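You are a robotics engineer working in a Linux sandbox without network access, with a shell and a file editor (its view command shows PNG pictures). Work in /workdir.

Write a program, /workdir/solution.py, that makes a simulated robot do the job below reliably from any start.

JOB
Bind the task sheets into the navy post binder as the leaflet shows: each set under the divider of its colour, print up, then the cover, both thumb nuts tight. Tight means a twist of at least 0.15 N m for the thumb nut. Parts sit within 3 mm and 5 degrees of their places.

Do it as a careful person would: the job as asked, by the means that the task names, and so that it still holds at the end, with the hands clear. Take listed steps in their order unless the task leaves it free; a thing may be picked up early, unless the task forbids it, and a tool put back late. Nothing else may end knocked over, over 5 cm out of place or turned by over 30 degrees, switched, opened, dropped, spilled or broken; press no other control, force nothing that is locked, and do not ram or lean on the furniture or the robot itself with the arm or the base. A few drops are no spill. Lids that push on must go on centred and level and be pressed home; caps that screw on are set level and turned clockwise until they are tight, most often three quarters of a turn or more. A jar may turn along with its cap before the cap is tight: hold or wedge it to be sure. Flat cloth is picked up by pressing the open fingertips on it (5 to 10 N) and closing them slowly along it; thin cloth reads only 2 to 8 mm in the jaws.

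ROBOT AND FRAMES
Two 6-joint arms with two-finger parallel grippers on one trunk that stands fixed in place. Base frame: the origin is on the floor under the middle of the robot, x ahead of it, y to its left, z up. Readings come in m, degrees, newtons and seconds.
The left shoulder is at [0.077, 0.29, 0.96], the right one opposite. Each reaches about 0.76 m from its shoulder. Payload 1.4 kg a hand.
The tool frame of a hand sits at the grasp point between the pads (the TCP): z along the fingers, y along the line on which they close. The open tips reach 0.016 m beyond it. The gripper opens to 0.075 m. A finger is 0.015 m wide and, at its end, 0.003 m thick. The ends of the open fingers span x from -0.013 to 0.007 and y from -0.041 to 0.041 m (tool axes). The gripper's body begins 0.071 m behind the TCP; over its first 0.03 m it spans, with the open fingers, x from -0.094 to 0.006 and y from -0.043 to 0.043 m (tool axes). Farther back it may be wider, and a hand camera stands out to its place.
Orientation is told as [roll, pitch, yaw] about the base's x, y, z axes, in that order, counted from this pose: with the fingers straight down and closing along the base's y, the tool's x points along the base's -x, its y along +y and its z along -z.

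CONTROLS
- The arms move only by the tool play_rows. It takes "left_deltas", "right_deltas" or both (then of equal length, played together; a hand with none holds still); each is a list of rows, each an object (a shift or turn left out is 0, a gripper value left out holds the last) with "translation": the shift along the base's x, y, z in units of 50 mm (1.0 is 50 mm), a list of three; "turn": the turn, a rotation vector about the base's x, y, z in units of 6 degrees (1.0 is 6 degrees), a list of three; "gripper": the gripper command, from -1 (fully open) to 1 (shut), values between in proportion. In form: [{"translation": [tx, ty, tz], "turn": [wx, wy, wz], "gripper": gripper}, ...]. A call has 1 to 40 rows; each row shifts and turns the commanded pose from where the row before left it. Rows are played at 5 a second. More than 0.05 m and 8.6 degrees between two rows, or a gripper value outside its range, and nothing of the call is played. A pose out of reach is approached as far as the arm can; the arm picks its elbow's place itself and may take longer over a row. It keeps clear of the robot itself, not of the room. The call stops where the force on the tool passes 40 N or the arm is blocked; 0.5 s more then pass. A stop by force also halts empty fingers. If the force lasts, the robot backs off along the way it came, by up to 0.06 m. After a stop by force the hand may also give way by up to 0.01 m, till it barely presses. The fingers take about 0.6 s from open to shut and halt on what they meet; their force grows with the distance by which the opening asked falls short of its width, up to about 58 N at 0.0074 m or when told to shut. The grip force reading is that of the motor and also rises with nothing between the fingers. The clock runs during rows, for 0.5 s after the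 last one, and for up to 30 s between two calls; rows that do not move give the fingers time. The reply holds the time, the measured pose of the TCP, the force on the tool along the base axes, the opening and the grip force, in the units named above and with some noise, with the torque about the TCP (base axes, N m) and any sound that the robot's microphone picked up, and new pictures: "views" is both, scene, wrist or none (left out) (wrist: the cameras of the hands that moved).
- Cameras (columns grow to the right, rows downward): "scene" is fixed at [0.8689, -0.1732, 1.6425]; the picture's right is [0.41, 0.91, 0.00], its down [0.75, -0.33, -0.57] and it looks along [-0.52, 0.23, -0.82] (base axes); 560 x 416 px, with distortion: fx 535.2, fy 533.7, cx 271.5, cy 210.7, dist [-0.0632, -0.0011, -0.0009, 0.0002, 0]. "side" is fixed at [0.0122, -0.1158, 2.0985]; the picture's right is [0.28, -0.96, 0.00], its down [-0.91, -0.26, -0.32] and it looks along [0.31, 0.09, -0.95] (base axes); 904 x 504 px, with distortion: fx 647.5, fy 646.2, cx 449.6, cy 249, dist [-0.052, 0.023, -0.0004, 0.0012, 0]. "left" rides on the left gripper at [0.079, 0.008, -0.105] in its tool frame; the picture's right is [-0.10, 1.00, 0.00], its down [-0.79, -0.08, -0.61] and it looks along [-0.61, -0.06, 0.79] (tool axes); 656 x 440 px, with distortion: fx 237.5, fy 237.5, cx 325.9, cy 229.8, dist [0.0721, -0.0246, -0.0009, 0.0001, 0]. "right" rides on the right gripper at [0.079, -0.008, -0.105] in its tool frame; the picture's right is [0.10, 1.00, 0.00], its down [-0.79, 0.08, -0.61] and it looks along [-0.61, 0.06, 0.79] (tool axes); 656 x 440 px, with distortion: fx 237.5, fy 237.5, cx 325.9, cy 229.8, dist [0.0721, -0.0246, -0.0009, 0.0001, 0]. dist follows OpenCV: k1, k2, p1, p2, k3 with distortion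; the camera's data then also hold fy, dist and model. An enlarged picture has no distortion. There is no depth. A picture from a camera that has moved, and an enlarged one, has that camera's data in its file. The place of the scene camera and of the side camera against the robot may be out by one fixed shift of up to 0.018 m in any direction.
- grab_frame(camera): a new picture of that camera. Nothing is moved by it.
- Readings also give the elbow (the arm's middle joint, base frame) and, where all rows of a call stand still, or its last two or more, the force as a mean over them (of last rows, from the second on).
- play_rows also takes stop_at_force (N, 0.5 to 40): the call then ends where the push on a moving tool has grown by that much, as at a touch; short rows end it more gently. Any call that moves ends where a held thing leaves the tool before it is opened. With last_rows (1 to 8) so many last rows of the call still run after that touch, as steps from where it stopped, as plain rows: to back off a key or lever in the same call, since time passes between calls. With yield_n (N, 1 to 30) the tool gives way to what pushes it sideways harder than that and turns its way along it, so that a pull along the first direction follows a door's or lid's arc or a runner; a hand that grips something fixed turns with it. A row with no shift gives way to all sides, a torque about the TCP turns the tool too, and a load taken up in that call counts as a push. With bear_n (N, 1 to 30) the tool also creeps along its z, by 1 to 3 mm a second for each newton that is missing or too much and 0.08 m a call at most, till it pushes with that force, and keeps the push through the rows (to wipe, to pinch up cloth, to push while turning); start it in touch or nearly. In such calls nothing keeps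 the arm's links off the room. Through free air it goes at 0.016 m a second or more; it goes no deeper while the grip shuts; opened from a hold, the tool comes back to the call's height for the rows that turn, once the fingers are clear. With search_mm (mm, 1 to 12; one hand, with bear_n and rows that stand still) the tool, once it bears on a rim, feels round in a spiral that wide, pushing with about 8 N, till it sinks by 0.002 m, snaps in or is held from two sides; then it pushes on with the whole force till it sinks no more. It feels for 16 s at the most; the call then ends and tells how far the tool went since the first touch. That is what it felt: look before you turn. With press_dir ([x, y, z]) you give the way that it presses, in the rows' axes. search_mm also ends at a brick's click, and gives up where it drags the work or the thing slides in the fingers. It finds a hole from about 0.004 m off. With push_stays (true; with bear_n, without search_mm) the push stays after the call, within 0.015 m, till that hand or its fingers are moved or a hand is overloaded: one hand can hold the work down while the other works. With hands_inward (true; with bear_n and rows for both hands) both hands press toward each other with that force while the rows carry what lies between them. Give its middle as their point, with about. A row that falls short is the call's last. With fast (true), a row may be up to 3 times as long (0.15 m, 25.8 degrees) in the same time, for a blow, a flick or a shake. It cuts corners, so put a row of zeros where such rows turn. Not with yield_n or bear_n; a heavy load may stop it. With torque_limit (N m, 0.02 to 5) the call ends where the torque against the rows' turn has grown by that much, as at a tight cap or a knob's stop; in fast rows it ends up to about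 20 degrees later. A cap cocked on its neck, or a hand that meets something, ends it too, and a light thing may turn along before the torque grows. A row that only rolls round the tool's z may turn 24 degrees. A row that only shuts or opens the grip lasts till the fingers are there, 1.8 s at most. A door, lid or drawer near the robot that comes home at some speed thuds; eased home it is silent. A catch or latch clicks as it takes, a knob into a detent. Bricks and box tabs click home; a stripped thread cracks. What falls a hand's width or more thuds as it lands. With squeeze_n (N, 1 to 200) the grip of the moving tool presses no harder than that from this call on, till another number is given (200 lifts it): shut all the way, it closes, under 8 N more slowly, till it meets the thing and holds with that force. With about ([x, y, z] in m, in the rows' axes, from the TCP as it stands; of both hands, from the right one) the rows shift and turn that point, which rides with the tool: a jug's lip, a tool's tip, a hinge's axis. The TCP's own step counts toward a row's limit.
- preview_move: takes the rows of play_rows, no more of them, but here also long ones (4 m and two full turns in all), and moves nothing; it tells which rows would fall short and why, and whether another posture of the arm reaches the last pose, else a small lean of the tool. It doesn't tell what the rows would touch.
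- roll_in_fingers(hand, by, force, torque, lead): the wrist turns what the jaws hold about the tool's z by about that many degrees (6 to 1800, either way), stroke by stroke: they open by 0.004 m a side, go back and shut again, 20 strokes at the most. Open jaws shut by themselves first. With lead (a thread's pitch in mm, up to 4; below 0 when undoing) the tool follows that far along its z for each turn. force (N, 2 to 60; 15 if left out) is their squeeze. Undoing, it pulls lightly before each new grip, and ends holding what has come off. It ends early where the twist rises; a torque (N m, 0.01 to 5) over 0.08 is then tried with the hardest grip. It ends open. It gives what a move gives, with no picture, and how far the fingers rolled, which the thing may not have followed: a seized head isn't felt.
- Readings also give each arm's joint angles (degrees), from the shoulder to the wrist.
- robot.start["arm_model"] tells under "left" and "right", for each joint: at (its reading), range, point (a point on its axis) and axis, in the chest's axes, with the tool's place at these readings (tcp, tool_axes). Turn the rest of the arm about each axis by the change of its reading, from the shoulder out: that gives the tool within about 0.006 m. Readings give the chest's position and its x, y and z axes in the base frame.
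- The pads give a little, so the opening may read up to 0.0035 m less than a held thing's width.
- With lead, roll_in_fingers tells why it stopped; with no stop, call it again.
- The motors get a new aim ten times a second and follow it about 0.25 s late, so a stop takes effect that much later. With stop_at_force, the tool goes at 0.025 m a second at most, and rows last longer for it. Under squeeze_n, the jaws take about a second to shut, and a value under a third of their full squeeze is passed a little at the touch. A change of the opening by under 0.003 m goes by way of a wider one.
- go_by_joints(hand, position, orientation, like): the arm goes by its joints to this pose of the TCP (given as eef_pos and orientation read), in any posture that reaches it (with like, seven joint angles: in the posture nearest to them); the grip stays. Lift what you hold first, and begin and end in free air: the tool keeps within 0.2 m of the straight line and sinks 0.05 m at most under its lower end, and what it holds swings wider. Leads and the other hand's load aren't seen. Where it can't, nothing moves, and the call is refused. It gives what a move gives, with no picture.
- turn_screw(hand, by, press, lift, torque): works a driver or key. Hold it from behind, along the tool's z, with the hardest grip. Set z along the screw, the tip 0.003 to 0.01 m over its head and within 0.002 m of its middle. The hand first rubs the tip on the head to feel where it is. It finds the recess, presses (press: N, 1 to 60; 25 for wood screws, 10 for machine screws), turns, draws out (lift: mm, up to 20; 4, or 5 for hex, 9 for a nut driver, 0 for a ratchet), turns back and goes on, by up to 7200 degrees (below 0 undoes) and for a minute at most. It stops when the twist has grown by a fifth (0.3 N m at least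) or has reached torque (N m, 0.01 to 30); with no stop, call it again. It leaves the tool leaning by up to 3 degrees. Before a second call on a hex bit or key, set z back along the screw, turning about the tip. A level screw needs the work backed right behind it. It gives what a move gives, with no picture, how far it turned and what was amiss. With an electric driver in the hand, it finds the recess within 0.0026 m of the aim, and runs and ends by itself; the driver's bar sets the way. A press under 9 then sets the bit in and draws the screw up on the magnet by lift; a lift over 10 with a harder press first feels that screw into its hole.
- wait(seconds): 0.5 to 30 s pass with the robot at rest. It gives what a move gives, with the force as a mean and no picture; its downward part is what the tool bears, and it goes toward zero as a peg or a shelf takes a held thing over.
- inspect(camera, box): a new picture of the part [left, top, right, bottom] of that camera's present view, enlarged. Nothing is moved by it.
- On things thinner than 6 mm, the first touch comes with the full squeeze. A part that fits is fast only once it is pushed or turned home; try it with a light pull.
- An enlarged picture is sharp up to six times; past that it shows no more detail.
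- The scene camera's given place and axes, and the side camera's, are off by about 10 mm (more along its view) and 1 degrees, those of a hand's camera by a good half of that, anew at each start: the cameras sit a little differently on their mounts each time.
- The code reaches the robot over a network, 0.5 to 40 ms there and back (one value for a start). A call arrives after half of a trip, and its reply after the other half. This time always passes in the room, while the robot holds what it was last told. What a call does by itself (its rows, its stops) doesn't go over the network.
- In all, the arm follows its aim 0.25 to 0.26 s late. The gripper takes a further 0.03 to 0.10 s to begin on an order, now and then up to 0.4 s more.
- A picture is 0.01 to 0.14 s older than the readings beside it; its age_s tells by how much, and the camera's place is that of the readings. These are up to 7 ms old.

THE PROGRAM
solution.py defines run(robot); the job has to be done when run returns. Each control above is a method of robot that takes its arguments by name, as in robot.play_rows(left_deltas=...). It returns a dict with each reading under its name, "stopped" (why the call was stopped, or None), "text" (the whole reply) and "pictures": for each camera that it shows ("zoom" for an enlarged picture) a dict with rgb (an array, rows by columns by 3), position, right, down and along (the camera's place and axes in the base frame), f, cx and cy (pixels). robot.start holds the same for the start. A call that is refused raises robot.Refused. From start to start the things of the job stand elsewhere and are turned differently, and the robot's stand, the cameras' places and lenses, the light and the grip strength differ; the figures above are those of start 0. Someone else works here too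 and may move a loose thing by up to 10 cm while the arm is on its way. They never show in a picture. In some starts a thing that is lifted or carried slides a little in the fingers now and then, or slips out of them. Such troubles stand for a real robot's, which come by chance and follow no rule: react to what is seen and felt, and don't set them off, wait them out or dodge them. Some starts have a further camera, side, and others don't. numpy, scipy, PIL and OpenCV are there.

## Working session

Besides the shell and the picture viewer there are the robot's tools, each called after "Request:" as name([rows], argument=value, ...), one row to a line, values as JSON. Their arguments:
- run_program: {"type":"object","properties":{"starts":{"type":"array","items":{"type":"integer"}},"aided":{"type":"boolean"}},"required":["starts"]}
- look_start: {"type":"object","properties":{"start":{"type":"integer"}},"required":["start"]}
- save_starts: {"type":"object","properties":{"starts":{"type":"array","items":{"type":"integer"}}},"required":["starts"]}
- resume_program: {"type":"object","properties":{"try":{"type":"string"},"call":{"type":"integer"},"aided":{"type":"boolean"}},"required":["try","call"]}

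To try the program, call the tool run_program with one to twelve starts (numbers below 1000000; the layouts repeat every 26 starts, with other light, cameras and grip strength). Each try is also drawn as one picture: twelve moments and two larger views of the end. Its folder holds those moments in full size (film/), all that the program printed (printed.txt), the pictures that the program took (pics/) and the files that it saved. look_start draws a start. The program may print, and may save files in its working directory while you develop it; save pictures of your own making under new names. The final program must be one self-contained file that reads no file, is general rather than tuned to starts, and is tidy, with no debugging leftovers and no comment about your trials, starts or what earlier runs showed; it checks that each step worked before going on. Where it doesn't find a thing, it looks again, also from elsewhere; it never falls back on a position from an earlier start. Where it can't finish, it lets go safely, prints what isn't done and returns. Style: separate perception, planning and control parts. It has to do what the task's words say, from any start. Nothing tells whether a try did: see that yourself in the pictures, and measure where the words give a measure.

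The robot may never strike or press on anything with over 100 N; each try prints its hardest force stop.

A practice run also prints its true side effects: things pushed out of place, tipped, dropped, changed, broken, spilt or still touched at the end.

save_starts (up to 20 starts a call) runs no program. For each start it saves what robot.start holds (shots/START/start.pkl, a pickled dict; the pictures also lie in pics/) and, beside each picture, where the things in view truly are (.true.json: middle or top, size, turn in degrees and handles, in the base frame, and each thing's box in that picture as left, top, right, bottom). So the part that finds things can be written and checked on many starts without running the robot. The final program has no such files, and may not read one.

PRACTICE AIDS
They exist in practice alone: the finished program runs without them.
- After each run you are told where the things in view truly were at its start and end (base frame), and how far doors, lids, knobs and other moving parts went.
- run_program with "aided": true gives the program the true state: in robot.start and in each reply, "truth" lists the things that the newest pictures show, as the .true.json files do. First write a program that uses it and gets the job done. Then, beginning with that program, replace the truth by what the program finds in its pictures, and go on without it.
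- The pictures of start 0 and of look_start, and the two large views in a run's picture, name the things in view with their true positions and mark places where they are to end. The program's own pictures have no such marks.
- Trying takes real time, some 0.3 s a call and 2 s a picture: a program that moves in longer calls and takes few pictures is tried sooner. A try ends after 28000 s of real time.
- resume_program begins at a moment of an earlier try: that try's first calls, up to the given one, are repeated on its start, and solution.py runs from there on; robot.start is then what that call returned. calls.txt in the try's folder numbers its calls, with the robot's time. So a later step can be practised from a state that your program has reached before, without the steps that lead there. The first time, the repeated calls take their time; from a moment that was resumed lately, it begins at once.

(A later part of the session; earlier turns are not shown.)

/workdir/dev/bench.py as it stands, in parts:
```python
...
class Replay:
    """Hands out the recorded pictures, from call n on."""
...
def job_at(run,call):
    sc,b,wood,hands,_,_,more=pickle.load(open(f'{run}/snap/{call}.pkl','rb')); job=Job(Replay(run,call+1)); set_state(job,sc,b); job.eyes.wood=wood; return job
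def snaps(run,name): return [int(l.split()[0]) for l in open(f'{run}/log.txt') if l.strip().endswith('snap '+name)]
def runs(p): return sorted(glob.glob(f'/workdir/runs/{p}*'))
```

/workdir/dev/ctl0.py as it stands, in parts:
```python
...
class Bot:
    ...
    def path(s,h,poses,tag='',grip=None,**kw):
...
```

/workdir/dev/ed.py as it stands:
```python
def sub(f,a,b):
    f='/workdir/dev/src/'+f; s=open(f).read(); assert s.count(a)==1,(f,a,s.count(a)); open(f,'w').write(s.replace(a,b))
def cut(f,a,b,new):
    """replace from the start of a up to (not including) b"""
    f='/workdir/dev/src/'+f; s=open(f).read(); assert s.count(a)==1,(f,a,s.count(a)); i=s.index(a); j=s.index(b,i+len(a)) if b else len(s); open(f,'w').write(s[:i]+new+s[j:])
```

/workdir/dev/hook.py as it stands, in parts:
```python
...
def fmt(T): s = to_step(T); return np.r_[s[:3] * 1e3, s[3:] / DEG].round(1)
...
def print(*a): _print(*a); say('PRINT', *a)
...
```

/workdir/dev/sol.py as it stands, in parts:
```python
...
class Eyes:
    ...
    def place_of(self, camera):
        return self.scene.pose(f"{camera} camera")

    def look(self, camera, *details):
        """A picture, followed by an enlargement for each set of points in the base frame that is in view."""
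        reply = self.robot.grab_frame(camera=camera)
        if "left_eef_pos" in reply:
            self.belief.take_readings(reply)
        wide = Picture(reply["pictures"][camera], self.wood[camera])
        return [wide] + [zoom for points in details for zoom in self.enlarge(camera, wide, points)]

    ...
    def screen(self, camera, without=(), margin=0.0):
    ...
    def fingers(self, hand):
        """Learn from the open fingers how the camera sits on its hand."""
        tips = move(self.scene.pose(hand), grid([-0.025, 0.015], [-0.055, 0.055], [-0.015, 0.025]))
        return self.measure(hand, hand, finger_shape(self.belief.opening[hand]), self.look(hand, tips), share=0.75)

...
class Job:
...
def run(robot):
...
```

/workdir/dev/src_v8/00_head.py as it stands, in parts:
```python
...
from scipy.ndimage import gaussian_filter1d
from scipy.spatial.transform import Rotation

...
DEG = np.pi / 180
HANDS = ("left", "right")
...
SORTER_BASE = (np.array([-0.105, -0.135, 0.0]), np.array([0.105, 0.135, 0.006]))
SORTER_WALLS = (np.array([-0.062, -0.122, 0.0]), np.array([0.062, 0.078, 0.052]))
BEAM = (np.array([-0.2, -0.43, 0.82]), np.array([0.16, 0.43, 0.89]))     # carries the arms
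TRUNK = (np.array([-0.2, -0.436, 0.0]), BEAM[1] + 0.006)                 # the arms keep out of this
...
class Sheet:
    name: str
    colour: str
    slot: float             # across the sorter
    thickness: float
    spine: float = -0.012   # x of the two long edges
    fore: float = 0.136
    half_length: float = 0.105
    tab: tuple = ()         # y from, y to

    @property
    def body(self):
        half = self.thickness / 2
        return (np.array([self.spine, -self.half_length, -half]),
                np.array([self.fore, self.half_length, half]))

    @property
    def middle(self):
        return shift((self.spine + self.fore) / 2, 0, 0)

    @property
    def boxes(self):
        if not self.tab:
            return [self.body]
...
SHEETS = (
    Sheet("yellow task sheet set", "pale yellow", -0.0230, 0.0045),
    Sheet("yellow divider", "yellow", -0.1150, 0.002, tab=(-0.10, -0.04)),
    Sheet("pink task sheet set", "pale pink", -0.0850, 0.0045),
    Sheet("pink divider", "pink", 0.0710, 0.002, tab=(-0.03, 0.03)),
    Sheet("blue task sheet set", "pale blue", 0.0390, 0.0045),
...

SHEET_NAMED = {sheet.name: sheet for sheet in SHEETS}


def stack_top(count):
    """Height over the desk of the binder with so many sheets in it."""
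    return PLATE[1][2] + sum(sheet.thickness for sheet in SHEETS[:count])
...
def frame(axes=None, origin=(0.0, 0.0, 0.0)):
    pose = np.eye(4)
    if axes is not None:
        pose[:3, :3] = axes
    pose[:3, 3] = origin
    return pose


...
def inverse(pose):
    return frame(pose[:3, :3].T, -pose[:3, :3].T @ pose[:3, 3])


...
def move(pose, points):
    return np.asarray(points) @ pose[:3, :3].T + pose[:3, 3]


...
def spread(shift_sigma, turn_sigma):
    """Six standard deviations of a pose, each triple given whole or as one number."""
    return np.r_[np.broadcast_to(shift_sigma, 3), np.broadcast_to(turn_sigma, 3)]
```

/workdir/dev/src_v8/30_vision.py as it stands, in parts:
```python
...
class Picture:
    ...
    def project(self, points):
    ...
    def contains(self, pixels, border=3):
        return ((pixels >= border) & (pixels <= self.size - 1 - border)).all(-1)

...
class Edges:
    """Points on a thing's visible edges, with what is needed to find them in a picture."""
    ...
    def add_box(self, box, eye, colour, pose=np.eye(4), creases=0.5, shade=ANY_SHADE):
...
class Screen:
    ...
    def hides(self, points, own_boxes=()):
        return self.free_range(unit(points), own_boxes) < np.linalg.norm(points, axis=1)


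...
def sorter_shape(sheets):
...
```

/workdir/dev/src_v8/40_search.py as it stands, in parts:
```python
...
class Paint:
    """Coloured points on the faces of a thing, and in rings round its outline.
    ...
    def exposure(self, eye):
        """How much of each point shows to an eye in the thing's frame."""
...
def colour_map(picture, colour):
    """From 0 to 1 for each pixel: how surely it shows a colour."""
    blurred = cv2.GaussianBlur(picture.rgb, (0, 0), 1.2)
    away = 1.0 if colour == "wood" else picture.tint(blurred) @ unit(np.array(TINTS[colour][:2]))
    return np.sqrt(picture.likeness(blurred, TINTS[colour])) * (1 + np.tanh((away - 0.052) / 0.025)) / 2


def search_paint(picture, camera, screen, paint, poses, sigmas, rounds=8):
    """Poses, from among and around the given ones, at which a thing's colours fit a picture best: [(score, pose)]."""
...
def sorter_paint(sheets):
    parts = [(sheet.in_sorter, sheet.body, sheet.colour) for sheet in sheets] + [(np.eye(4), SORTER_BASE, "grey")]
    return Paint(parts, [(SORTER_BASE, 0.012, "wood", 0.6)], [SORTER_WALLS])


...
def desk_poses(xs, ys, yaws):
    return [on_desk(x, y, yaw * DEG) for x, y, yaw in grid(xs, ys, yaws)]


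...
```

```bash
cd /workdir/dev && cat src/40_search.py && sed -n 1,110p src/30_vision.py
```

```text
WOOD_TINT = np.array([0.03, -0.23])


def desk_tint(picture, camera):
    """The tint of the desk's wood as this camera shows it: the commonest one near the usual."""
    seen = move(inverse(camera), grid(np.arange(0.25, 0.6, 0.006), np.arange(-0.4, 0.6, 0.006), [DESK_Z]))
    pixels = picture.project(seen)
    tints = picture.tint(picture.colours(pixels[picture.contains(pixels) & (seen[:, 2] > 0.05)])) + picture.wood
    tint = WOOD_TINT
    for width in np.geomspace(0.14, 0.04, 12):
        weights = np.exp(-0.5 * np.square(tints - tint).sum(1) / width ** 2)
        tint = (weights @ tints + 1e-3 * tint) / (weights.sum() + 1e-3)
    return tint


class Paint:
    """Coloured points on the faces of a thing, and in rings round its outline.

    Parts are (pose, box, colour). Rings are (box, margin, colour, weight); a weight below zero
    says that the colour is not to be there.
    """

    def __init__(self, parts, rings, hollow=(), spacing=0.03):
        self.boxes = [(pose, box) for pose, box, _ in parts] + [(np.eye(4), box) for box in hollow]
        rows = []
        for (pose, (low, high), colour), axis, side in itertools.product(parts, range(3), (0, 1)):
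            counts = np.where(np.arange(3) == axis, 1, np.rint((high - low) / spacing + 0.2)).astype(int)
            points = low + (high - low) * grid(*[(np.arange(count) + 0.5) / max(count, 1) for count in counts])
            points[:, axis] = (low, high)[side][axis]
            normal = pose[:3, axis] * (2 * side - 1)
            rows += [(point + 0.5 * MM * normal, normal, colour, 1.0) for point in move(pose, points)]
        for (box, margin, colour, weight), side in itertools.product(rings, (0, 1)):
            normal = np.array([0.0, 0.0, 2 * side - 1])
            rows += [(np.r_[point, box[side][2]] + 0.5 * MM * normal, normal, colour, weight)
                     for point in outline(box, margin)]
        self.points, self.normals, colours, self.weights = map(np.array, zip(*rows))
        self.colours, self.kinds = np.unique(colours, return_inverse=True)

    def exposure(self, eye):
        """How much of each point shows to an eye in the thing's frame."""
        facing = (unit(eye - self.points) * self.normals).sum(1)
        shown = facing > 0
        to_eye = shift(*-eye)
        shown[shown] = ~Screen([(to_eye @ pose, box) for pose, box in self.boxes]).hides(self.points[shown] - eye)
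        return self.weights * facing * shown


def colour_map(picture, colour):
    """From 0 to 1 for each pixel: how surely it shows a colour."""
    blurred = cv2.GaussianBlur(picture.rgb, (0, 0), 1.2)
    away = 1.0 if colour == "wood" else picture.tint(blurred) @ unit(np.array(TINTS[colour][:2]))
    return np.sqrt(picture.likeness(blurred, TINTS[colour])) * (1 + np.tanh((away - 0.052) / 0.025)) / 2


def search_paint(picture, camera, screen, paint, poses, sigmas, rounds=8):
    """Poses, from among and around the given ones, at which a thing's colours fit a picture best: [(score, pose)]."""
    maps = np.array([colour_map(picture, colour) for colour in paint.colours])
    coarse = grid(*[np.arange(1.5, size + 2, 4) for size in picture.size])
    ranges = screen.free_range(picture.rays(coarse)).reshape(len(np.unique(coarse[:, 0])), -1)
    exposure = functools.cache(lambda *cell: paint.exposure(np.array(cell) / 25))
    back, rng = inverse(camera), np.random.default_rng(0)

    def score(poses, strictness):
        eyes = np.einsum("nji,nj->ni", poses[:, :3, :3], camera[:3, 3] - poses[:, :3, 3])
        weights = np.array([exposure(*cell) for cell in np.rint(12 * unit(eyes)).tolist()])
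        points = paint.points @ np.swapaxes(poses[:, :3, :3], 1, 2) + poses[:, None, :3, 3]
        seen = move(back, points)
        pixels = picture.project(seen)
        columns, rows = np.rint(np.clip(pixels, 0, picture.size - 1)).astype(int).transpose(2, 0, 1)
        shown = (picture.contains(pixels, 1) & (seen[..., 2] > 0.05)
                 & (np.linalg.norm(seen, axis=2) < ranges[columns // 4, rows // 4]))
        sunk = np.maximum(0, DESK_Z - 0.012 - points[:, paint.weights > 0, 2].min(1))
        found = maps[paint.kinds, rows, columns]
        found = np.where(paint.weights < 0, 2 * found, found - strictness * (1 - found))
        return (weights * shown * found).sum(1) / (np.maximum(weights, 0).sum(1) + 5) - 8 * sunk

    poses = np.array(poses)
    scores, best = np.concatenate([score(part, 0.0) for part in np.array_split(poses, len(poses) // 500 + 1)]), []
    for _ in range(14):
        best.append(poses[scores.argmax()])
        scores[np.linalg.norm((poses - best[-1])[:, :3] * [0.06, 0.06, 0.06, 1], axis=(1, 2)) < 0.05] -= 1
    best = np.array(best)
    for progress in np.linspace(0, 1, rounds):
        scale = 0.7 ** (progress * (2.5 + 0.15 * rounds))
        steps = scale * sigmas * rng.normal(size=(len(best), 30, 6)) * (np.arange(30) > 0)[:, None]
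        tries = best[:, None] @ to_poses(steps)
        scores = score(tries.reshape(-1, 4, 4), progress).reshape(len(best), -1)
        best = tries[np.arange(len(best)), scores.argmax(1)]
    return sorted(zip(scores.max(1), best), key=lambda pair: -pair[0])


def sorter_paint(sheets):
    parts = [(sheet.in_sorter, sheet.body, sheet.colour) for sheet in sheets] + [(np.eye(4), SORTER_BASE, "grey")]
    return Paint(parts, [(SORTER_BASE, 0.012, "wood", 0.6)], [SORTER_WALLS])


def binder_paint(count):
    """The binder with so many sheets in it, about the middle of its plate."""
    back = inverse(PLATE_MIDDLE)
    parts = [(back, PLATE, "navy")] + [(back @ bound_pose(i), SHEETS[i].body, SHEETS[i].colour) for i in range(count)][-1:]
    return Paint(parts, [(move(back, PLATE), 0.012, "wood", 0.6)], spacing=0.025)


def sheet_paint(sheet):
    """A sheet about its middle."""
    box = move(inverse(sheet.middle), sheet.body)
    rings = [(box, side * margin, sheet.colour, weight) for side, weight in ((-1, 1), (1, -0.7)) for margin in (0.003, 0.01)]
    return Paint([(np.eye(4), box, sheet.colour)], rings, spacing=0.05)


def desk_poses(xs, ys, yaws):
    return [on_desk(x, y, yaw * DEG) for x, y, yaw in grid(xs, ys, yaws)]


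def poses_at_sorter():
    """In the sorter's frame, poses of the middle of a sheet that leans on it, stands in it or lies on top."""
    xs, ys, poses = np.arange(-0.09, 0.1, 0.03), np.arange(-0.2, 0.21, 0.025), []
    for x, y, slope, (yaw, half) in itertools.product(xs, ys, np.arange(30, 151, 20) * DEG, ((0, 0.105), (90, 0.074))):
        poses.append(shift(x, y, 0.004 + half * np.sin(slope)) @ turn(slope, 0, 0) @ turn(0, 0, yaw * DEG))
    poses += [shift(x, y, 0.08) @ turn(np.pi / 2, 0, 0) @ turn(0, 0, np.pi / 2) for x, y in grid(xs, np.arange(-0.13, 0.1, 0.006))]
    return poses + [shift(x, y, 0.165) @ turn(0, 0, yaw) for x, y, yaw in grid(xs, ys, np.arange(0, 180, 30) * DEG)]


def print_sign(picture, sheet, pose, screen):
    """From -1 to 1: whether a sheet's face shows sharp marks, or none, as it should at a pose in the camera's frame."""
    xs, ys = np.arange(sheet.spine + 0.024, sheet.fore - 0.024, MM), np.arange(-0.098, 0.098, MM)
    seen = move(pose, grid(xs, ys, [0.0]))
    pixels = picture.project(seen)
    shown = (picture.contains(pixels) & ~screen.hides(seen)).reshape(len(xs), len(ys))
    shown = cv2.erode(shown.astype(np.uint8), np.ones((15, 15), np.uint8)) > 0
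    light = np.log(picture.colours(pixels).mean(1) + 12).reshape(shown.shape)
    marks = np.abs(cv2.GaussianBlur(light, (0, 0), 1) - cv2.GaussianBlur(light, (0, 0), 3)) > 0.1
    facing = unit(inverse(pose)[:3, 3])[2]
    return np.clip(2 * facing, -1, 1) * (1.0 if (marks & shown).sum() > 60 else -shown.mean() ** 2)


def from_above(picture, camera, xs, ys, height):
    """A picture laid flat on a level plane: its colours, and the plane's points in the camera's frame."""
    seen = move(inverse(camera), grid(xs, ys, [height])).reshape(len(xs), len(ys), 3)
    pixels = picture.project(seen)
    return picture.colours(pixels), seen, picture.contains(pixels) & (seen[..., 2] > 0.05)


def spot_nuts(picture, camera, screen, reach, near=None):
    """Scores and places, the likeliest first, of steel discs with a hole, and of any steel spot near a given point."""
    cell, height = 1.25 * MM, DESK_Z + NUT_HEIGHT + 0.002
    xs, ys = (np.arange(low, high, cell) for low, high in zip(*reach))
    colours, seen, inside = from_above(picture, camera, xs, ys, height)
    colours = cv2.GaussianBlur(colours, (0, 0), 0.7)
    look = np.dstack([2.5 * picture.tint(colours), np.log(colours.mean(2) + 12)]).astype(np.float32)

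    def ring(radius):
        angles = np.arange(12) * np.pi / 6
        return [np.roll(look, tuple(np.rint(radius / cell * np.array([np.cos(a), np.sin(a)])).astype(int)), (0, 1))
                for a in angles]

    def differ(a, b):
        return np.linalg.norm(a - b, axis=-1)

    face = ring(0.0068)
    mean = np.mean(face, 0)
    uneven = np.mean([differ(sample, mean) for sample in face], 0)
    hole = differ(look, mean)
    rim = np.mean([np.tanh(differ(outer, inner) / 0.35) for outer, inner in zip(ring(0.016), face)], 0)
    steel = np.exp(-0.5 * np.square(mean[..., :2] / 2.5 - TINTS["steel"][:2]).sum(-1) / 0.15 ** 2)
    bored = hole ** 2 / (hole ** 2 + (1.5 * uneven + 0.1) ** 2)
    if near is not None:
        bored = np.maximum(bored, 0.9 * np.exp(-(np.hypot(xs[:, None] - near[0], ys - near[1]) / 0.05) ** 4))
    score = (inside * steel * rim * bored).astype(np.float32)
    peaks = np.argwhere((score > 0.2) & (score == cv2.dilate(score, np.ones((25, 25)))))
    if len(peaks):
        peaks = peaks[~screen.hides(seen[tuple(peaks.T)])]
    spots = [(score[i, j], np.array([xs[i], ys[j], height - NUT_HEIGHT / 2])) for i, j in peaks]
    return sorted(spots, key=lambda spot: -spot[0])


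def fit_loose_nut(pictures, camera, screen, point, floor):
    """The best fit of a nut, in any of the ways in which it may lie, whose bore or middle shows at a point."""
    postures = [(np.eye(4), NUT_HEIGHT / 2, 0.0), (turn(np.pi, 0, 0), NUT_HEIGHT / 2, 0.04)]
    for tilt, count, height in ((17, 4, 0.009), (41, 12, 0.010)):
        postures += [(turn(0, 0, 2 * np.pi * i / count) @ turn(0, tilt * DEG, 0), height, 0.04) for i in range(count)]
    eye, spot, fits = camera[:3, 3], point + [0, 0, NUT_HEIGHT / 2], []
    for posture, height, handicap in postures:
        axis = posture[:3, 2] * np.sign(posture[2, 2])
        offset = axis * NUT_HEIGHT / 2 * np.clip(2 * axis @ unit(eye - spot) - 0.4, 0.2, 1)
        pose = shift(*eye + (spot - eye) * (floor + height + offset[2] - eye[2]) / (spot[2] - eye[2]) - offset) @ posture
        fit = fit_shape(pictures, nut_shape, inverse(camera) @ pose,
                        np.diag(spread(4 * MM, (6 * DEG, 6 * DEG, 0)) ** 2), screen)
        bore_shows = fit.count > 60 and abs(unit(inverse(fit.pose)[:3, 3])[2]) > 0.3
        fits.append((fit.share * bore_shows - handicap, fit))
    return max(fits, key=lambda pair: pair[0])


def desk_span(picture, camera, screen, middle):
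    """x of the near and of the far end of the bare desk on either side of a given x; None where it is not seen."""
    xs, ys = np.arange(0.1, 0.8, 0.005), np.arange(-0.04, 0.54, 0.005)
    colours, seen, known = from_above(picture, camera, xs, ys, DESK_Z)
    known &= ~screen.hides(seen.reshape(-1, 3)).reshape(known.shape)
    other = (known & (picture.likeness(colours, TINTS["wood"]) < 0.3)).astype(np.float32)
    near = xs[(xs < middle - 0.04) & (other.sum(1) > 0.5 * known.sum(1) + 5)]
    far = xs[(xs > middle + 0.04) & (cv2.blur(other, (17, 9)) > 0.55).any(1)]
    return near.max() if len(near) else None, far.min() if len(far) else None


# =============================================================================================
# Perception
# =============================================================================================

# Tints as (log red/green, log blue/green) against the desk's wood, with their tolerance.
TINTS = {
    "wood": (0.0, 0.0, 0.11),
    "grey": (-0.08, 0.29, 0.13),
    "steel": (-0.06, 0.25, 0.13),
    "navy": (-0.31, 0.73, 0.22),
    "blue": (-0.58, 0.53, 0.22),
    "pale blue": (-0.20, 0.42, 0.17),
    "pink": (0.58, 0.43, 0.22),
    "pale pink": (0.14, 0.36, 0.16),
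    "yellow": (0.22, -0.85, 0.35),
    "pale yellow": (-0.04, -0.13, 0.15),
}

# How much brighter the outside of an edge may be than its inside, as a range of logarithms.
ANY_SHADE, DARK, NOT_DARK = (-9.0, 9.0), (0.0, 9.0), (-9.0, 0.6)


class Picture:
    """A hand camera's picture. Points are given in the camera's frame."""

    def __init__(self, data, wood=(0.0, 0.0)):
        self.focal = np.array([data["f"], data.get("fy", data["f"])])
        self.centre = np.array([data["cx"], data["cy"]])
        self.distortion = np.array(data.get("dist", np.zeros(5)), float)
        self.size = np.array(data["rgb"].shape[1::-1])
        self.rgb = data["rgb"].astype(np.float32)
        self.wood = np.array(wood, np.float32)

    def project(self, points):
        flat = points[..., :2] / np.maximum(points[..., 2:], 1e-3)
        if self.distortion.any():
            k1, k2, p1, p2, _ = self.distortion
            x, y = flat[..., 0], flat[..., 1]
            r2 = np.minimum(x * x + y * y, 3.2)
            scale = 1 + k1 * r2 + k2 * r2 * r2
            flat = np.stack([x * scale + 2 * p1 * x * y + p2 * (r2 + 2 * x * x),
                             y * scale + p1 * (r2 + 2 * y * y) + 2 * p2 * x * y], -1)
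        return flat * self.focal + self.centre

    def rays(self, pixels):
        matrix = np.array([[self.focal[0], 0, self.centre[0]], [0, self.focal[1], self.centre[1]], [0, 0, 1]])
        flat = cv2.undistortPoints(pixels[:, None].astype(float), matrix, self.distortion)[:, 0]
        return unit(np.c_[flat, np.ones(len(flat))])

    def contains(self, pixels, border=3):
        return ((pixels >= border) & (pixels <= self.size - 1 - border)).all(-1)

    def colours(self, pixels):
        flat = pixels.reshape(-1, 2).astype(np.float32)
        padded = np.pad(flat, ((0, -len(flat) % 1024), (0, 0))).reshape(-1, 1024, 2)
        values = cv2.remap(self.rgb, padded, None, cv2.INTER_LINEAR, borderMode=cv2.BORDER_REPLICATE)
        return values.reshape(-1, 3)[:len(flat)].reshape(pixels.shape[:-1] + (3,))

    def tint(self, colours):
        logs = np.log(colours + 6)
        return logs[..., ::2] - logs[..., 1:2] - self.wood

    def likeness(self, colours, tint):
        """From 0 to 1: how well colours match a tint (two numbers and a tolerance)."""
        tint = np.asarray(tint, np.float32)
        return np.exp(-0.5 * np.square(self.tint(colours) - tint[..., :2]).sum(-1) / tint[..., 2] ** 2)


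class Edges:
    """Points on a thing's visible edges, with what is needed to find them in a picture."""

    def __init__(self):
        self.runs = []

    def add(self, points, tangents, outward, colour=None, weight=1.0, shade=ANY_SHADE):
        """One edge. With a colour, that colour is expected inside of it and not outside."""
        count = len(points)
        tint = TINTS[colour] if colour else (0, 0, 1e3)
        self.runs.append([points] + [np.broadcast_to(v, (count, 3)) for v in (tangents, outward, tint)]
                         + [np.broadcast_to(shade, (count, 2)), np.full(count, weight), np.full(count, len(self.runs))])
        return self

    def add_line(self, start, end, outward, colour=None, weight=1.0, spacing=2.5 * MM, shade=ANY_SHADE):
        count = int(np.linalg.norm(end - start) / spacing)
        if count >= 2:
            self.add(start + np.outer((np.arange(count) + 0.5) / count, end - start), unit(end - start),
                     outward, colour, weight, shade)

    def add_box(self, box, eye, colour, pose=np.eye(4), creases=0.5, shade=ANY_SHADE):
        low, high = box
        local_eye = move(inverse(pose), eye)
        for axis in range(3):
            a, b = (axis + 1) % 3, (axis + 2) % 3
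            for side_a, side_b in itertools.product((0, 1), repeat=2):
                start = low.copy()
                start[a], start[b] = box[side_a][a], box[side_b][b]
                end = start.copy()
                end[axis] = high[axis]
                normals = np.eye(3)[[a, b]] * np.array([[2 * side_a - 1], [2 * side_b - 1]])
                facing = normals @ (local_eye - start) > 0
                outward = pose[:3, :3] @ normals.sum(0)
                if facing.sum() == 1:
                    self.add_line(move(pose, start), move(pose, end), outward, colour, shade=shade)
                elif facing.all() and creases:
                    self.add_line(move(pose, start), move(pose, end), outward, None, creases)
        return self

    def add_circle(self, centre, radius, colour=None, hole=False, weight=1.0, count=32, keep=None):
        angles = np.arange(count) * 2 * np.pi / count
        radial = np.c_[np.cos(angles), np.sin(angles), np.zeros(count)]
```

```bash
cd /workdir/dev && grep -n "\.slot\|in_sorter\|filed\|IN_SLOT" src/*.py | cut -c1-170; grep -n "def sorter_shape" -A22 src/30_vision.py; sed -n '/^class Scene/,$p' src/20_est.py; cat bench.py; ls ../shots | wc -l; ls ../runs/038_start149/pics | head -20
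```

```text
src/00_head.py:90:    def in_sorter(self):
src/00_head.py:93:        return frame(axes, [0.0, self.slot, SORTER_BASE[1][2] - self.spine])
src/20_est.py:6:IN_SLOT = spread((0.5 * MM, 1 * MM, 1 * MM), (0.1 * DEG, 0.7 * DEG, 0.1 * DEG))
src/20_est.py:155:        self.filed = list(SHEETS)            # sheets in the sorter
src/20_est.py:207:        names = ["sorter", "binder"] + [sheet.name for sheet in self.filed + self.fallen] + self.nuts
src/30_vision.py:372:        boxes = [(sheet.in_sorter, box) for sheet in sheets for box in sheet.boxes]
src/30_vision.py:375:                edges.add_box(box, eye, sheet.colour, sheet.in_sorter)
src/40_search.py:93:    parts = [(sheet.in_sorter, sheet.body, sheet.colour) for sheet in sheets] + [(np.eye(4), SORTER_BASE, "grey")]
src/45_eyes.py:75:        sheets = self.scene.filed
src/45_eyes.py:148:            paint, without = sorter_paint(scene.filed), [sheet.name for sheet in scene.filed]
src/45_eyes.py:179:        for sheet in self.scene.filed:
src/45_eyes.py:181:                self.belief.place(sheet.name, sheet.in_sorter, IN_SLOT, "sorter")
src/70_job.py:207:        if scene.bound == index and sheet not in scene.filed and sheet.name not in scene.held.values():
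src/70_job.py:209:        if sheet in scene.filed:
src/70_job.py:232:            scene.filed.remove(sheet)
src/70_job.py:235:        scene.filed.remove(sheet)
src/70_job.py:344:            if sheet in scene.filed:
src/70_job.py:363:        if abs(move(inverse(scene.pose("sorter")), last)[1] - sheet.slot) < 0.03 and self.in_slot(sheet):
src/70_job.py:380:        self.belief.place(sheet.name, sheet.in_sorter, IN_SLOT + spread((2 * MM, 0.02, 2 * MM), 2 * DEG), "sorter")
src/70_job.py:381:        scene.filed.append(sheet)
src/70_job.py:385:        scene.filed.remove(sheet)
369:def sorter_shape(sheets):
370-    def shape(eye):
371-        edges = Edges().add_box(SORTER_BASE, eye, "grey", creases=0)
372-        boxes = [(sheet.in_sorter, box) for sheet in sheets for box in sheet.boxes]
373-        for sheet in sheets:
374-            for box in sheet.boxes:
375-                edges.add_box(box, eye, sheet.colour, sheet.in_sorter)
376-        return edges, boxes + [(np.eye(4), SORTER_WALLS), (np.eye(4), SORTER_BASE)]
377-    return shape
378-
379-
class Scene:
    """The belief, the state of the job and the solids that follow from both."""

    def __init__(self, start):
        self.belief = Belief(start)
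        self.filed = list(SHEETS)            # sheets in the sorter
        self.fallen = []                     # sheets that have been seen lying elsewhere
        self.bound = 0                       # sheets in the binder
        self.nuts = []                       # names of the nuts found
        self.screwed = {}                    # for the index of a post, the nut that is on it
        self.held = dict.fromkeys(HANDS)     # name of what each hand carries
        self.front, self.back = 0.2, 0.5     # x of the desk's near edge and of the things at its rear
        self.clutter = 1.5                   # y up to which small things stand at the rear
        self.setbacks = 0                    # of the present step
        self.rng = np.random.default_rng(0)

    def whim(self):
        """Noise for the merit of a choice, so that a step that has failed is tried in another way."""
        return 0.25 * min(self.setbacks, 2) * self.rng.normal()

    def pose(self, name, within=None):
        return self.belief.pose(name, within)

    def knows(self, name):
        return name in self.belief.frames

    def loose_nuts(self):
        return [name for name in self.nuts if name not in self.screwed.values()]

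    def support(self, point):
        """The height of the level surface under a point."""
        for name in ("binder", "sorter"):
            if self.knows(name):
                low, high = self.boxes(name)[0]
                local = move(inverse(self.pose(name)), point)
                if ((low < local) & (local < high))[:2].all():
                    return DESK_Z + high[2]
        return DESK_Z

    def boxes(self, name):
        """The boxes that make up a thing, in its own frame."""
        if name == "sorter":
            return [SORTER_BASE, SORTER_WALLS]
        if name == "binder":
            return [(PLATE[0], np.r_[PLATE[1][:2], stack_top(self.bound)])] + [POST_BOX + post for post in POSTS]
        if name in self.nuts:
            return [NUT_BOX]
        return SHEET_NAMED[name].boxes

    def solids(self, without=()):
        """Poses and boxes of the furniture and of the things that no hand carries."""
        room = [("desk", np.eye(4), [[0.1, -1, 0], [1.5, 1.5, DESK_Z]]), ("room", np.eye(4), TRUNK),
                ("room", shift(self.back, 0, DESK_Z) @ turn(0, LEAFLET_LEAN, 0), [[0, -1, 0], [0.1, 1.5, 0.2]]),
                ("room", np.eye(4), [[self.back + 0.05, -1, 0], [1.5, 1.5, LEAFLET_TOP]]),
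                ("room", np.eye(4), [[self.back, -1, 0], [1.5, self.clutter, CLUTTER_TOP]])]
        if not self.knows("sorter"):
            room.append(("room", np.eye(4), [[0.25, -0.4, 0], [1.5, 0.3, 0.93]]))
        names = ["sorter", "binder"] + [sheet.name for sheet in self.filed + self.fallen] + self.nuts
        names = [name for name in names if self.knows(name) and name not in (*without, *self.held.values())]
        return ([(pose, np.array(box, float)) for name, pose, box in room if name not in without]
                + [(self.pose(name), box) for name in names for box in self.boxes(name)])

    def load(self, hand):
        """Balls that cover what a hand carries, in its tool's frame."""
        name = self.held[hand]
        if name is None:
            return None
        if name in self.nuts:
            return np.array([np.r_[self.pose(name, hand)[:3, 3], NUT_RADIUS]])
        return sheet_balls(self.boxes(name)[0], self.pose(name, hand))

    def balls(self, hand, camera=True, load=True):
        belief = self.belief
        return arm_balls(belief.arms[hand], belief.true_joints(hand), belief.opening[hand],
                         self.load(hand) if load else None, camera)


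from dbg import *
import os, re
import functools
@functools.cache
def pic_files(run):
    calls=[int(l.split()[0]) for l in open(f'{run}/calls.txt') if 'grab_frame' in l or 'inspect' in l]
    files=sorted((f for f in glob.glob(f'{run}/pics/*.png') if not os.path.basename(f).startswith('000_')),key=lambda f:int(os.path.basename(f).split('_')[0]))
    return dict(zip(calls,files))
def pic_data(run,n):
    f=pic_files(run)[n]; d=json.load(open(f[:-4]+'.json')); d['rgb']=cv2.imread(f)[...,::-1].copy(); return f.split('_')[-1][:-4],d
class Replay:
    """Hands out the recorded pictures, from call n on."""
    def __init__(s,run,n=1,start=None): s.run=run; s.n=n; s.start=start or pickle.load(open(f'{run}/snap/start.pkl','rb'))
    def _next(s,**a): k,d=pic_data(s.run,s.n); s.n+=1; return {'pictures':{k:d}}
    grab_frame=inspect=_next
    class Refused(Exception): pass
def set_state(job,sc,b):
    job.belief.__dict__.update({k:v for k,v in b.items() if k!='arms'}); job.scene.__dict__.update({k:v for k,v in sc.items() if k!='belief'}); job.scene.filed=[s for s in SHEETS if s.name in sc['filed']]; job.scene.fallen=[s for s in SHEETS if s.name in sc.get('fallen',())]
def job_at(run,call):
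    sc,b,wood,hands,_,_,more=pickle.load(open(f'{run}/snap/{call}.pkl','rb')); job=Job(Replay(run,call+1)); set_state(job,sc,b); job.eyes.wood=wood; return job
def snaps(run,name): return [int(l.split()[0]) for l in open(f'{run}/log.txt') if l.strip().endswith('snap '+name)]
def runs(p): return sorted(glob.glob(f'/workdir/runs/{p}*'))
26
000_left.json
000_left.png
000_right.json
000_right.png
000_scene.json
000_scene.png
000_side.json
000_side.png
001_left.json
001_left.png
002_zoom.json
002_zoom.png
003_right.json
003_right.png
004_zoom.json
004_zoom.png
005_left.json
005_left.png
006_left.json
006_left.png
```

```bash
cd /workdir/dev && cat dbg.py | head -20; head -60 ../runs/038_start149/log.txt | cut -c1-140 | grep -n "sorter\|look_at"; head -12 ../runs/038_start149/calls.txt | cut -c1-100; sed -n 1,150p src/20_est.py | grep -n "def \|class " ; ls ../shots | tr '\n' ' '
```

```text
import sys; sys.path.insert(0,'/workdir/dev')
import numpy as np, cv2, pickle, json, glob
import sol
from sol import *
from sheet import montage
np.set_printoptions(linewidth=200,suppress=True,precision=2)
def fmt(T): s=to_step(T); return np.r_[s[:3]*1e3,s[3:]/DEG].round(2)
def overlay(pic,shape,pose,screen,scale=1,gain=1.4,im=None):
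    if im is None:
        im=(255*(pic.rgb[...,::-1]/255.)**(1/gain)).astype(np.uint8); im=cv2.resize(im,None,fx=scale,fy=scale,interpolation=cv2.INTER_CUBIC)
    p=Probe(pic,shape,pose,screen,6)
    if p.count:
        f,s=p.nearest(np.zeros(p.count),1.2)
        for u,ff,ss in zip(p.pixels,f,s):
            c=(0,255,0) if abs(ff)<1.2 and ss>0.06 else (0,0,255)
            cv2.circle(im,tuple(((u+0.5)*scale*16-8).astype(int)),10,c,-1,cv2.LINE_AA,4)
    return im
def true_binder(t):
    a=t['yaw']*DEG; c=(PLATE[0]+PLATE[1])/2
    return on_desk(t['centre'][0],t['centre'][1],a)@shift(-c[0],0,0)
4:   4    0.0   > find left sorter
5:   4    0.0    > find_sorter left
6:   5    0.0     spot left sorter 0.56 [ 458.5 -178.   750.     0.     0.    -2.6]
7:   5    0.0     m3 left sorter: True 0.89 0.86 1729 d [ 6.7  9.8  8.6 -2.8  0.   2.2]
16:   8    0.0   > look_at left [0.442, 0.172, 0.75]
19:  11    7.2   m8 left sorter: True 0.76 0.67 802 d [ 0.6 -0.   0.  -0.   0.2  0.1]
23:  13    7.2   > look_at left [0.441, 0.171, 0.75]
26:  16   14.3   m10 left sorter: False 0.89 0.85 98 d [-0.5  0.4  0.1 -0.  -0.  -0.1]
30:  18   14.3   > look_at right [0.465, -0.199, 0.85]
32:  20   18.3   m12 right sorter: True 0.83 0.80 2470 d [ -2.2  -9.4 -10.7  -1.4   2.1  -1. ]
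33:  20   18.3   > look_at right [0.473, -0.193, 0.85]
35:  22   21.4   m13 right sorter: True 0.83 0.81 1781 d [ 0.2  1.1 -0.8 -0.4 -0.1 -0.1]
48:  39   51.1     > look_at left [0.456, 0.359, 0.75]
51:  41   54.0    > look_at left [0.483, 0.397, 0.78]
55:  47   60.3    m19 right sorter: True 0.73 0.69 1619 d [-1.1 -1.3  0.7  0.1  0.5  0.1]
1 0.1 s grab_frame
2 0.1 s inspect
3 0.3 s grab_frame
4 0.4 s inspect
5 0.6 s grab_frame
6 2.4 s grab_frame
7 3.1 s inspect
8 3.4 s inspect
9 7.2 s play_rows
10 7.2 s grab_frame
11 7.2 s inspect
12 8.1 s inspect
14:def lying(shift_sigma, yaw_sigma):
19:class Belief:
26:    def __init__(self, start):
42:    def _reset(self, name, sigmas):
50:    def saved(self):
53:    def restore(self, saved):
56:    def loosen(self, name, sigmas):
60:    def slacken(self, name, step):
65:    def place(self, name, pose, sigmas, parent=None):
70:    def hang(self, name, parent, sigmas):
74:    def take_readings(self, reply):
90:    def true_joints(self, hand, state=None):
95:    def motor_joints(self, hand, true_joints):
100:    def pose(self, name, within=None, state=None):
112:    def _lineage(self, name):
117:    def _jacobian(self, name, within, state):
128:    def doubt(self, name, within=None):
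133:    def observe(self, name, within, pose, information):
150:class Scene:
0 1 10 11 12 13 14 15 16 17 18 19 2 20 21 22 23 24 25 3 4 5 6 7 8 9 
```

```bash
cd /workdir/dev && cat > e40.py <<'EOF'
import sys; sys.path.insert(0,'/workdir/dev')
from ed import *
sub('00_head.py','from scipy.spatial.transform','from scipy.optimize import linear_sum_assignment\nfrom scipy.spatial.transform')
sub('00_head.py','''BEAM = (np''','''SLOTS = -0.114 + 0.031 * np.arange(7)        # y of the sorter's walls; a sheet stands against each
BEAM = (np''')
sub('00_head.py','''    slot: float             # across the sorter
''','')
sub('00_head.py','''    @property
    def in_sorter(self):
        """Its pose in the sorter: spine down, print to the left."""
        axes = np.array([[0.0, 1.0, 0.0], [0.0, 0.0, 1.0], [1.0, 0.0, 0.0]])
        return frame(axes, [0.0, self.slot, SORTER_BASE[1][2] - self.spine])
''','''    def in_sorter(self, slot):
        """Its pose in a slot of the sorter: spine down, print to the left."""
        axes = np.array([[0.0, 1.0, 0.0], [0.0, 0.0, 1.0], [1.0, 0.0, 0.0]])
        return frame(axes, [0.0, SLOTS[slot] - self.thickness / 2, SORTER_BASE[1][2] - self.spine])
''')
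for s in ('-0.0230','-0.1150','-0.0850','0.0710','0.0390','-0.0530','0.0080'): sub('00_head.py','", '+s+', ','", ')
sub('00_head.py',''')


SHEET_NAMED = {sheet.name: sheet for sheet in SHEETS}
''',''')
SHEET_NAMED = {sheet.name: sheet for sheet in SHEETS}
ANY_SHEET = Sheet("sheet", "paper", 0.003)
''')
sub('20_est.py','''        self.fallen = []  ''','''        self.slots = {}                      # for a sheet's name, the slot in which it has been seen
        self.fallen = []  ''')
sub('20_est.py','''    def loose_nuts(self):''','''    def filing(self):
        """The sheets in the sorter, each with its pose there."""
        return [(sheet, sheet.in_sorter(self.slots[sheet.name])) for sheet in self.filed]

    def loose_nuts(self):''')
cut('30_vision.py','def sorter_shape(sheets):','        return edges, boxes + [(np.eye(4), SORTER_WALLS)','''def sorter_shape(filing):
    def shape(eye):
        edges = Edges().add_box(SORTER_BASE, eye, "grey", creases=0)
        for sheet, pose in filing:
            for box in sheet.boxes:
                edges.add_box(box, eye, sheet.colour, pose)
        boxes = [(pose, box) for sheet, pose in filing for box in sheet.boxes]
''')
sub('40_search.py','''    blurred = cv2.GaussianBlur(picture.rgb, (0, 0), 1.2)
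''','''    if colour == ANY_SHEET.colour:
        return np.max([colour_map(picture, sheet.colour) for sheet in SHEETS], 0)
    blurred = cv2.GaussianBlur(picture.rgb, (0, 0), 1.2)
''')
cut('40_search.py','def sorter_paint(sheets):','def binder_paint','''def sorter_paint(filing):
    parts = [(pose, sheet.body, sheet.colour) for sheet, pose in filing] + [(np.eye(4), SORTER_BASE, "grey")]
    return Paint(parts, [(SORTER_BASE, 0.012, "wood", 0.6)], [SORTER_WALLS])


def slot_colours(picture, pose, screen):
    """For each sheet (rows) and slot (columns): how much of its colour shows there, with the sorter at a pose."""
    slots = range(len(SLOTS))
    paint = Paint([(ANY_SHEET.in_sorter(slot), ANY_SHEET.body, slot) for slot in slots], [], [SORTER_WALLS], 0.005)
    seen = move(pose, paint.points)
    pixels = picture.project(seen)
    weights = paint.exposure(inverse(pose)[:3, 3]) * (picture.contains(pixels) & ~screen.hides(seen))
    columns, rows = np.rint(np.clip(pixels, 0, picture.size - 1)).astype(int).T
    found = np.array([colour_map(picture, sheet.colour)[rows, columns] for sheet in SHEETS]) ** 2
    weights = weights * (paint.kinds == np.array(slots)[:, None])
    return found / (found.sum(0) + 0.1) @ weights.T / (weights.sum(1) + 10)


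''')
EOF
cat ed.py; python3 e40.py && python3 build.py && cat > t23.py <<'EOF'
from bench import *
import sys,time
from multiprocessing import Pool
TRUE=[3,0,1,6,5,2,4]
def one(run):
    job=Job(Replay(run,1)); e,sc=job.eyes,job.scene
    for h in HANDS: e.fingers(h)
    pic=e.look('left')[0]; cam=e.place_of('left'); screen=e.screen('left',['sorter'])
    ref=job_at(run,snaps(run,'bind_sheet')[0]).scene.pose('sorter')
    poses=desk_poses(np.arange(0.28,0.62,0.03),np.arange(-0.4,0.3,0.02),np.arange(-24,25,12)); sig=spread((0.015,0.012,0),(0,0,8*DEG))
    t=time.time()
    blank=search_paint(pic,cam,screen,sorter_paint([(ANY_SHEET,ANY_SHEET.in_sorter(i)) for i in range(7)]),poses,sig,6)
    known=search_paint(pic,cam,screen,sorter_paint([(s,s.in_sorter(i)) for s,i in zip(SHEETS,TRUE)]),poses,sig,6)
    out=f'{run[-12:]} blank {blank[0][0]:.2f} {fmt(inverse(known[0][1])@blank[0][1])[[0,1,5]].round()} known {known[0][0]:.2f} {fmt(inverse(ref)@known[0][1])[[0,1,5]].round()}'
    for p in (blank[0][1],known[0][1]):
        M=slot_colours(pic,inverse(cam)@p,screen); o=linear_sum_assignment(-M)[1].tolist(); out+=f' {"ok" if o==TRUE else o} {M[range(7),o].sum():.2f}'
    return out+f' {time.time()-t:.1f}s'
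if __name__=='__main__':
    with Pool(2) as p:
        for r in p.imap(one,runs('027')+runs('032')+runs('038')): print(r)
EOF
export OMP_NUM_THREADS=1 OPENBLAS_NUM_THREADS=1; python3 t23.py
```

```text
def sub(f,a,b):
    f='/workdir/dev/src/'+f; s=open(f).read(); assert s.count(a)==1,(f,a,s.count(a)); open(f,'w').write(s.replace(a,b))
def cut(f,a,b,new):
    """replace from the start of a up to (not including) b"""
    f='/workdir/dev/src/'+f; s=open(f).read(); assert s.count(a)==1,(f,a,s.count(a)); i=s.index(a); j=s.index(b,i+len(a)) if b else len(s); open(f,'w').write(s[:i]+new+s[j:])
027_start124 blank 0.63 [-3. 18. 10.] known 0.57 [-19. -14.  -3.] [5, 0, 1, 6, 4, 2, 3] 2.67 [0, 1, 2, 6, 5, 3, 4] 2.56 2.4s
027_start125 blank 0.58 [-4.  8.  1.] known 0.56 [-3. 23. -0.] ok 2.74 ok 2.71 2.3s
027_start126 blank 0.62 [-6. 11. -0.] known 0.60 [-2. -8.  1.] ok 2.88 ok 2.93 2.7s
027_start127 blank 0.64 [-4.  1. -0.] known 0.60 [1. 0. 6.] ok 2.59 ok 2.58 2.6s
027_start128 blank 0.65 [ 0. -2.  2.] known 0.63 [-20.  24.   0.] [0, 1, 2, 6, 5, 3, 4] 2.53 ok 2.81 2.6s
027_start129 blank 0.73 [-4.  1.  2.] known 0.63 [-33.  15.   4.] ok 2.55 ok 2.64 3.5s
027_start130 blank 0.73 [ 4.  0. -6.] known 0.68 [  7. -22.  -5.] ok 2.98 ok 3.01 2.5s
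027_start131 blank 0.61 [-10.  -5.  -5.] known 0.56 [-28.  -6.  -3.] [0, 1, 2, 6, 5, 3, 4] 2.27 [0, 1, 2, 6, 5, 3, 4] 2.81 3.4s
027_start132 blank 0.70 [-1. 15.  2.] known 0.66 [-7. -5. -1.] ok 3.09 [0, 1, 2, 6, 5, 3, 4] 2.78 2.3s
027_start133 blank 0.69 [11. 19. -1.] known 0.62 [-16. -14.  -3.] [2, 0, 5, 6, 4, 1, 3] 2.72 ok 2.70 3.2s
027_start134 blank 0.67 [-9. -2. -5.] known 0.62 [-21. -18.  -3.] ok 2.32 ok 2.64 2.5s
027_start135 blank 0.72 [-3.  7.  0.] known 0.67 [ -9. -17.   1.] ok 2.66 ok 2.88 2.3s
032_start136 blank 0.64 [ 0. 21. -4.] known 0.55 [ -7. -18.  -0.] [5, 0, 1, 6, 4, 2, 3] 2.64 ok 2.51 3.0s
032_start137 blank 0.71 [-3. 18.  5.] known 0.66 [  5. -23.  -1.] [1, 0, 5, 6, 4, 2, 3] 2.48 ok 3.28 2.8s
032_start138 blank 0.53 [  2.   0. -10.] known 0.44 [ 0. -6.  6.] [5, 0, 1, 6, 4, 2, 3] 2.16 ok 2.80 2.8s
032_start139 blank 0.74 [-1. -1. -0.] known 0.69 [-12.  14.   4.] ok 2.88 [4, 0, 1, 6, 5, 2, 3] 2.93 2.3s
032_start140 blank 0.64 [-0. -2.  1.] known 0.60 [-37.  22.   2.] ok 2.63 ok 2.81 2.7s
032_start141 blank 0.54 [-18.  28.   4.] known 0.47 [  2. -12.  -5.] ok 2.30 [0, 1, 2, 6, 5, 3, 4] 2.72 2.3s
032_start142 blank 0.61 [-12.  19.  -0.] known 0.52 [-11. -31.  -1.] ok 2.32 ok 3.20 2.3s
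032_start143 blank 0.62 [-15.  -8. -10.] known 0.54 [-11.   7.   3.] [0, 1, 2, 6, 5, 3, 4] 2.33 [0, 1, 2, 6, 5, 3, 4] 2.82 2.3s
032_start144 blank 0.74 [-3. 15.  6.] known 0.65 [ 14. -21.  -5.] [4, 2, 0, 6, 5, 1, 3] 2.09 ok 2.34 2.4s
032_start145 blank 0.53 [-10.  12.  -1.] known 0.51 [-32.  -7.  -5.] ok 2.66 ok 3.23 2.3s
032_start146 blank 0.67 [-13.   6.  -4.] known 0.65 [-25.   8.   0.] [0, 1, 2, 6, 5, 3, 4] 2.41 [0, 1, 2, 6, 5, 3, 4] 2.72 2.9s
032_start147 blank 0.65 [-5. 14. -1.] known 0.61 [-22.   4.  -2.] ok 2.93 ok 2.54 2.6s
038_start148 blank 0.58 [-12.   2.  -6.] known 0.50 [ 3. 21.  8.] [4, 0, 1, 6, 5, 2, 3] 2.59 ok 3.14 3.5s
038_start149 blank 0.63 [-9.  6.  0.] known 0.57 [-18. -41.  -8.] [4, 0, 1, 6, 5, 2, 3] 2.56 ok 2.74 2.8s
038_start150 blank 0.65 [-5.  8.  3.] known 0.63 [-16.  -8.   2.] ok 2.82 ok 2.61 2.7s
038_start151 blank 0.61 [-8. -0.  1.] known 0.58 [ 0. 23.  2.] ok 2.44 ok 2.96 3.6s
038_start152 blank 0.68 [-3. 13. -4.] known 0.57 [ 6. -5.  5.] [5, 0, 1, 6, 4, 2, 3] 2.85 ok 3.26 2.3s
038_start153 blank 0.67 [ 1. 20.  1.] known 0.63 [ 2. -8.  5.] [5, 0, 1, 6, 4, 2, 3] 2.78 ok 2.74 3.6s
038_start154 blank 0.68 [-8.  4. -4.] known 0.63 [-20.  27.   3.] [4, 0, 1, 6, 5, 2, 3] 2.26 [0, 1, 2, 6, 5, 3, 4] 2.58 2.4s
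038_start155 blank 0.77 [1. 3. 0.] known 0.76 [-30.   3.   5.] [3, 1, 0, 6, 5, 2, 4] 2.63 [3, 1, 0, 6, 5, 2, 4] 2.65 2.3s
038_start156 blank 0.73 [ 6.  1. -3.] known 0.64 [ -5. -31. -12.] ok 2.46 [2, 0, 1, 6, 5, 3, 4] 2.52 3.3s
038_start164 blank 0.58 [ -3.   0. -10.] known 0.51 [ 6. -7.  6.] [1, 0, 5, 6, 4, 2, 3] 2.32 [3, 1, 0, 6, 5, 2, 4] 2.54 2.3s
038_start168 blank 0.57 [-8. 18. -1.] known 0.51 [-13. -29.  -3.] ok 2.33 ok 2.96 3.7s
038_start169 blank 0.67 [-5. 11.  1.] known 0.63 [-9. 12.  7.] [4, 0, 1, 6, 5, 2, 3] 2.81 [0, 1, 2, 6, 5, 3, 4] 2.52 2.3s
```

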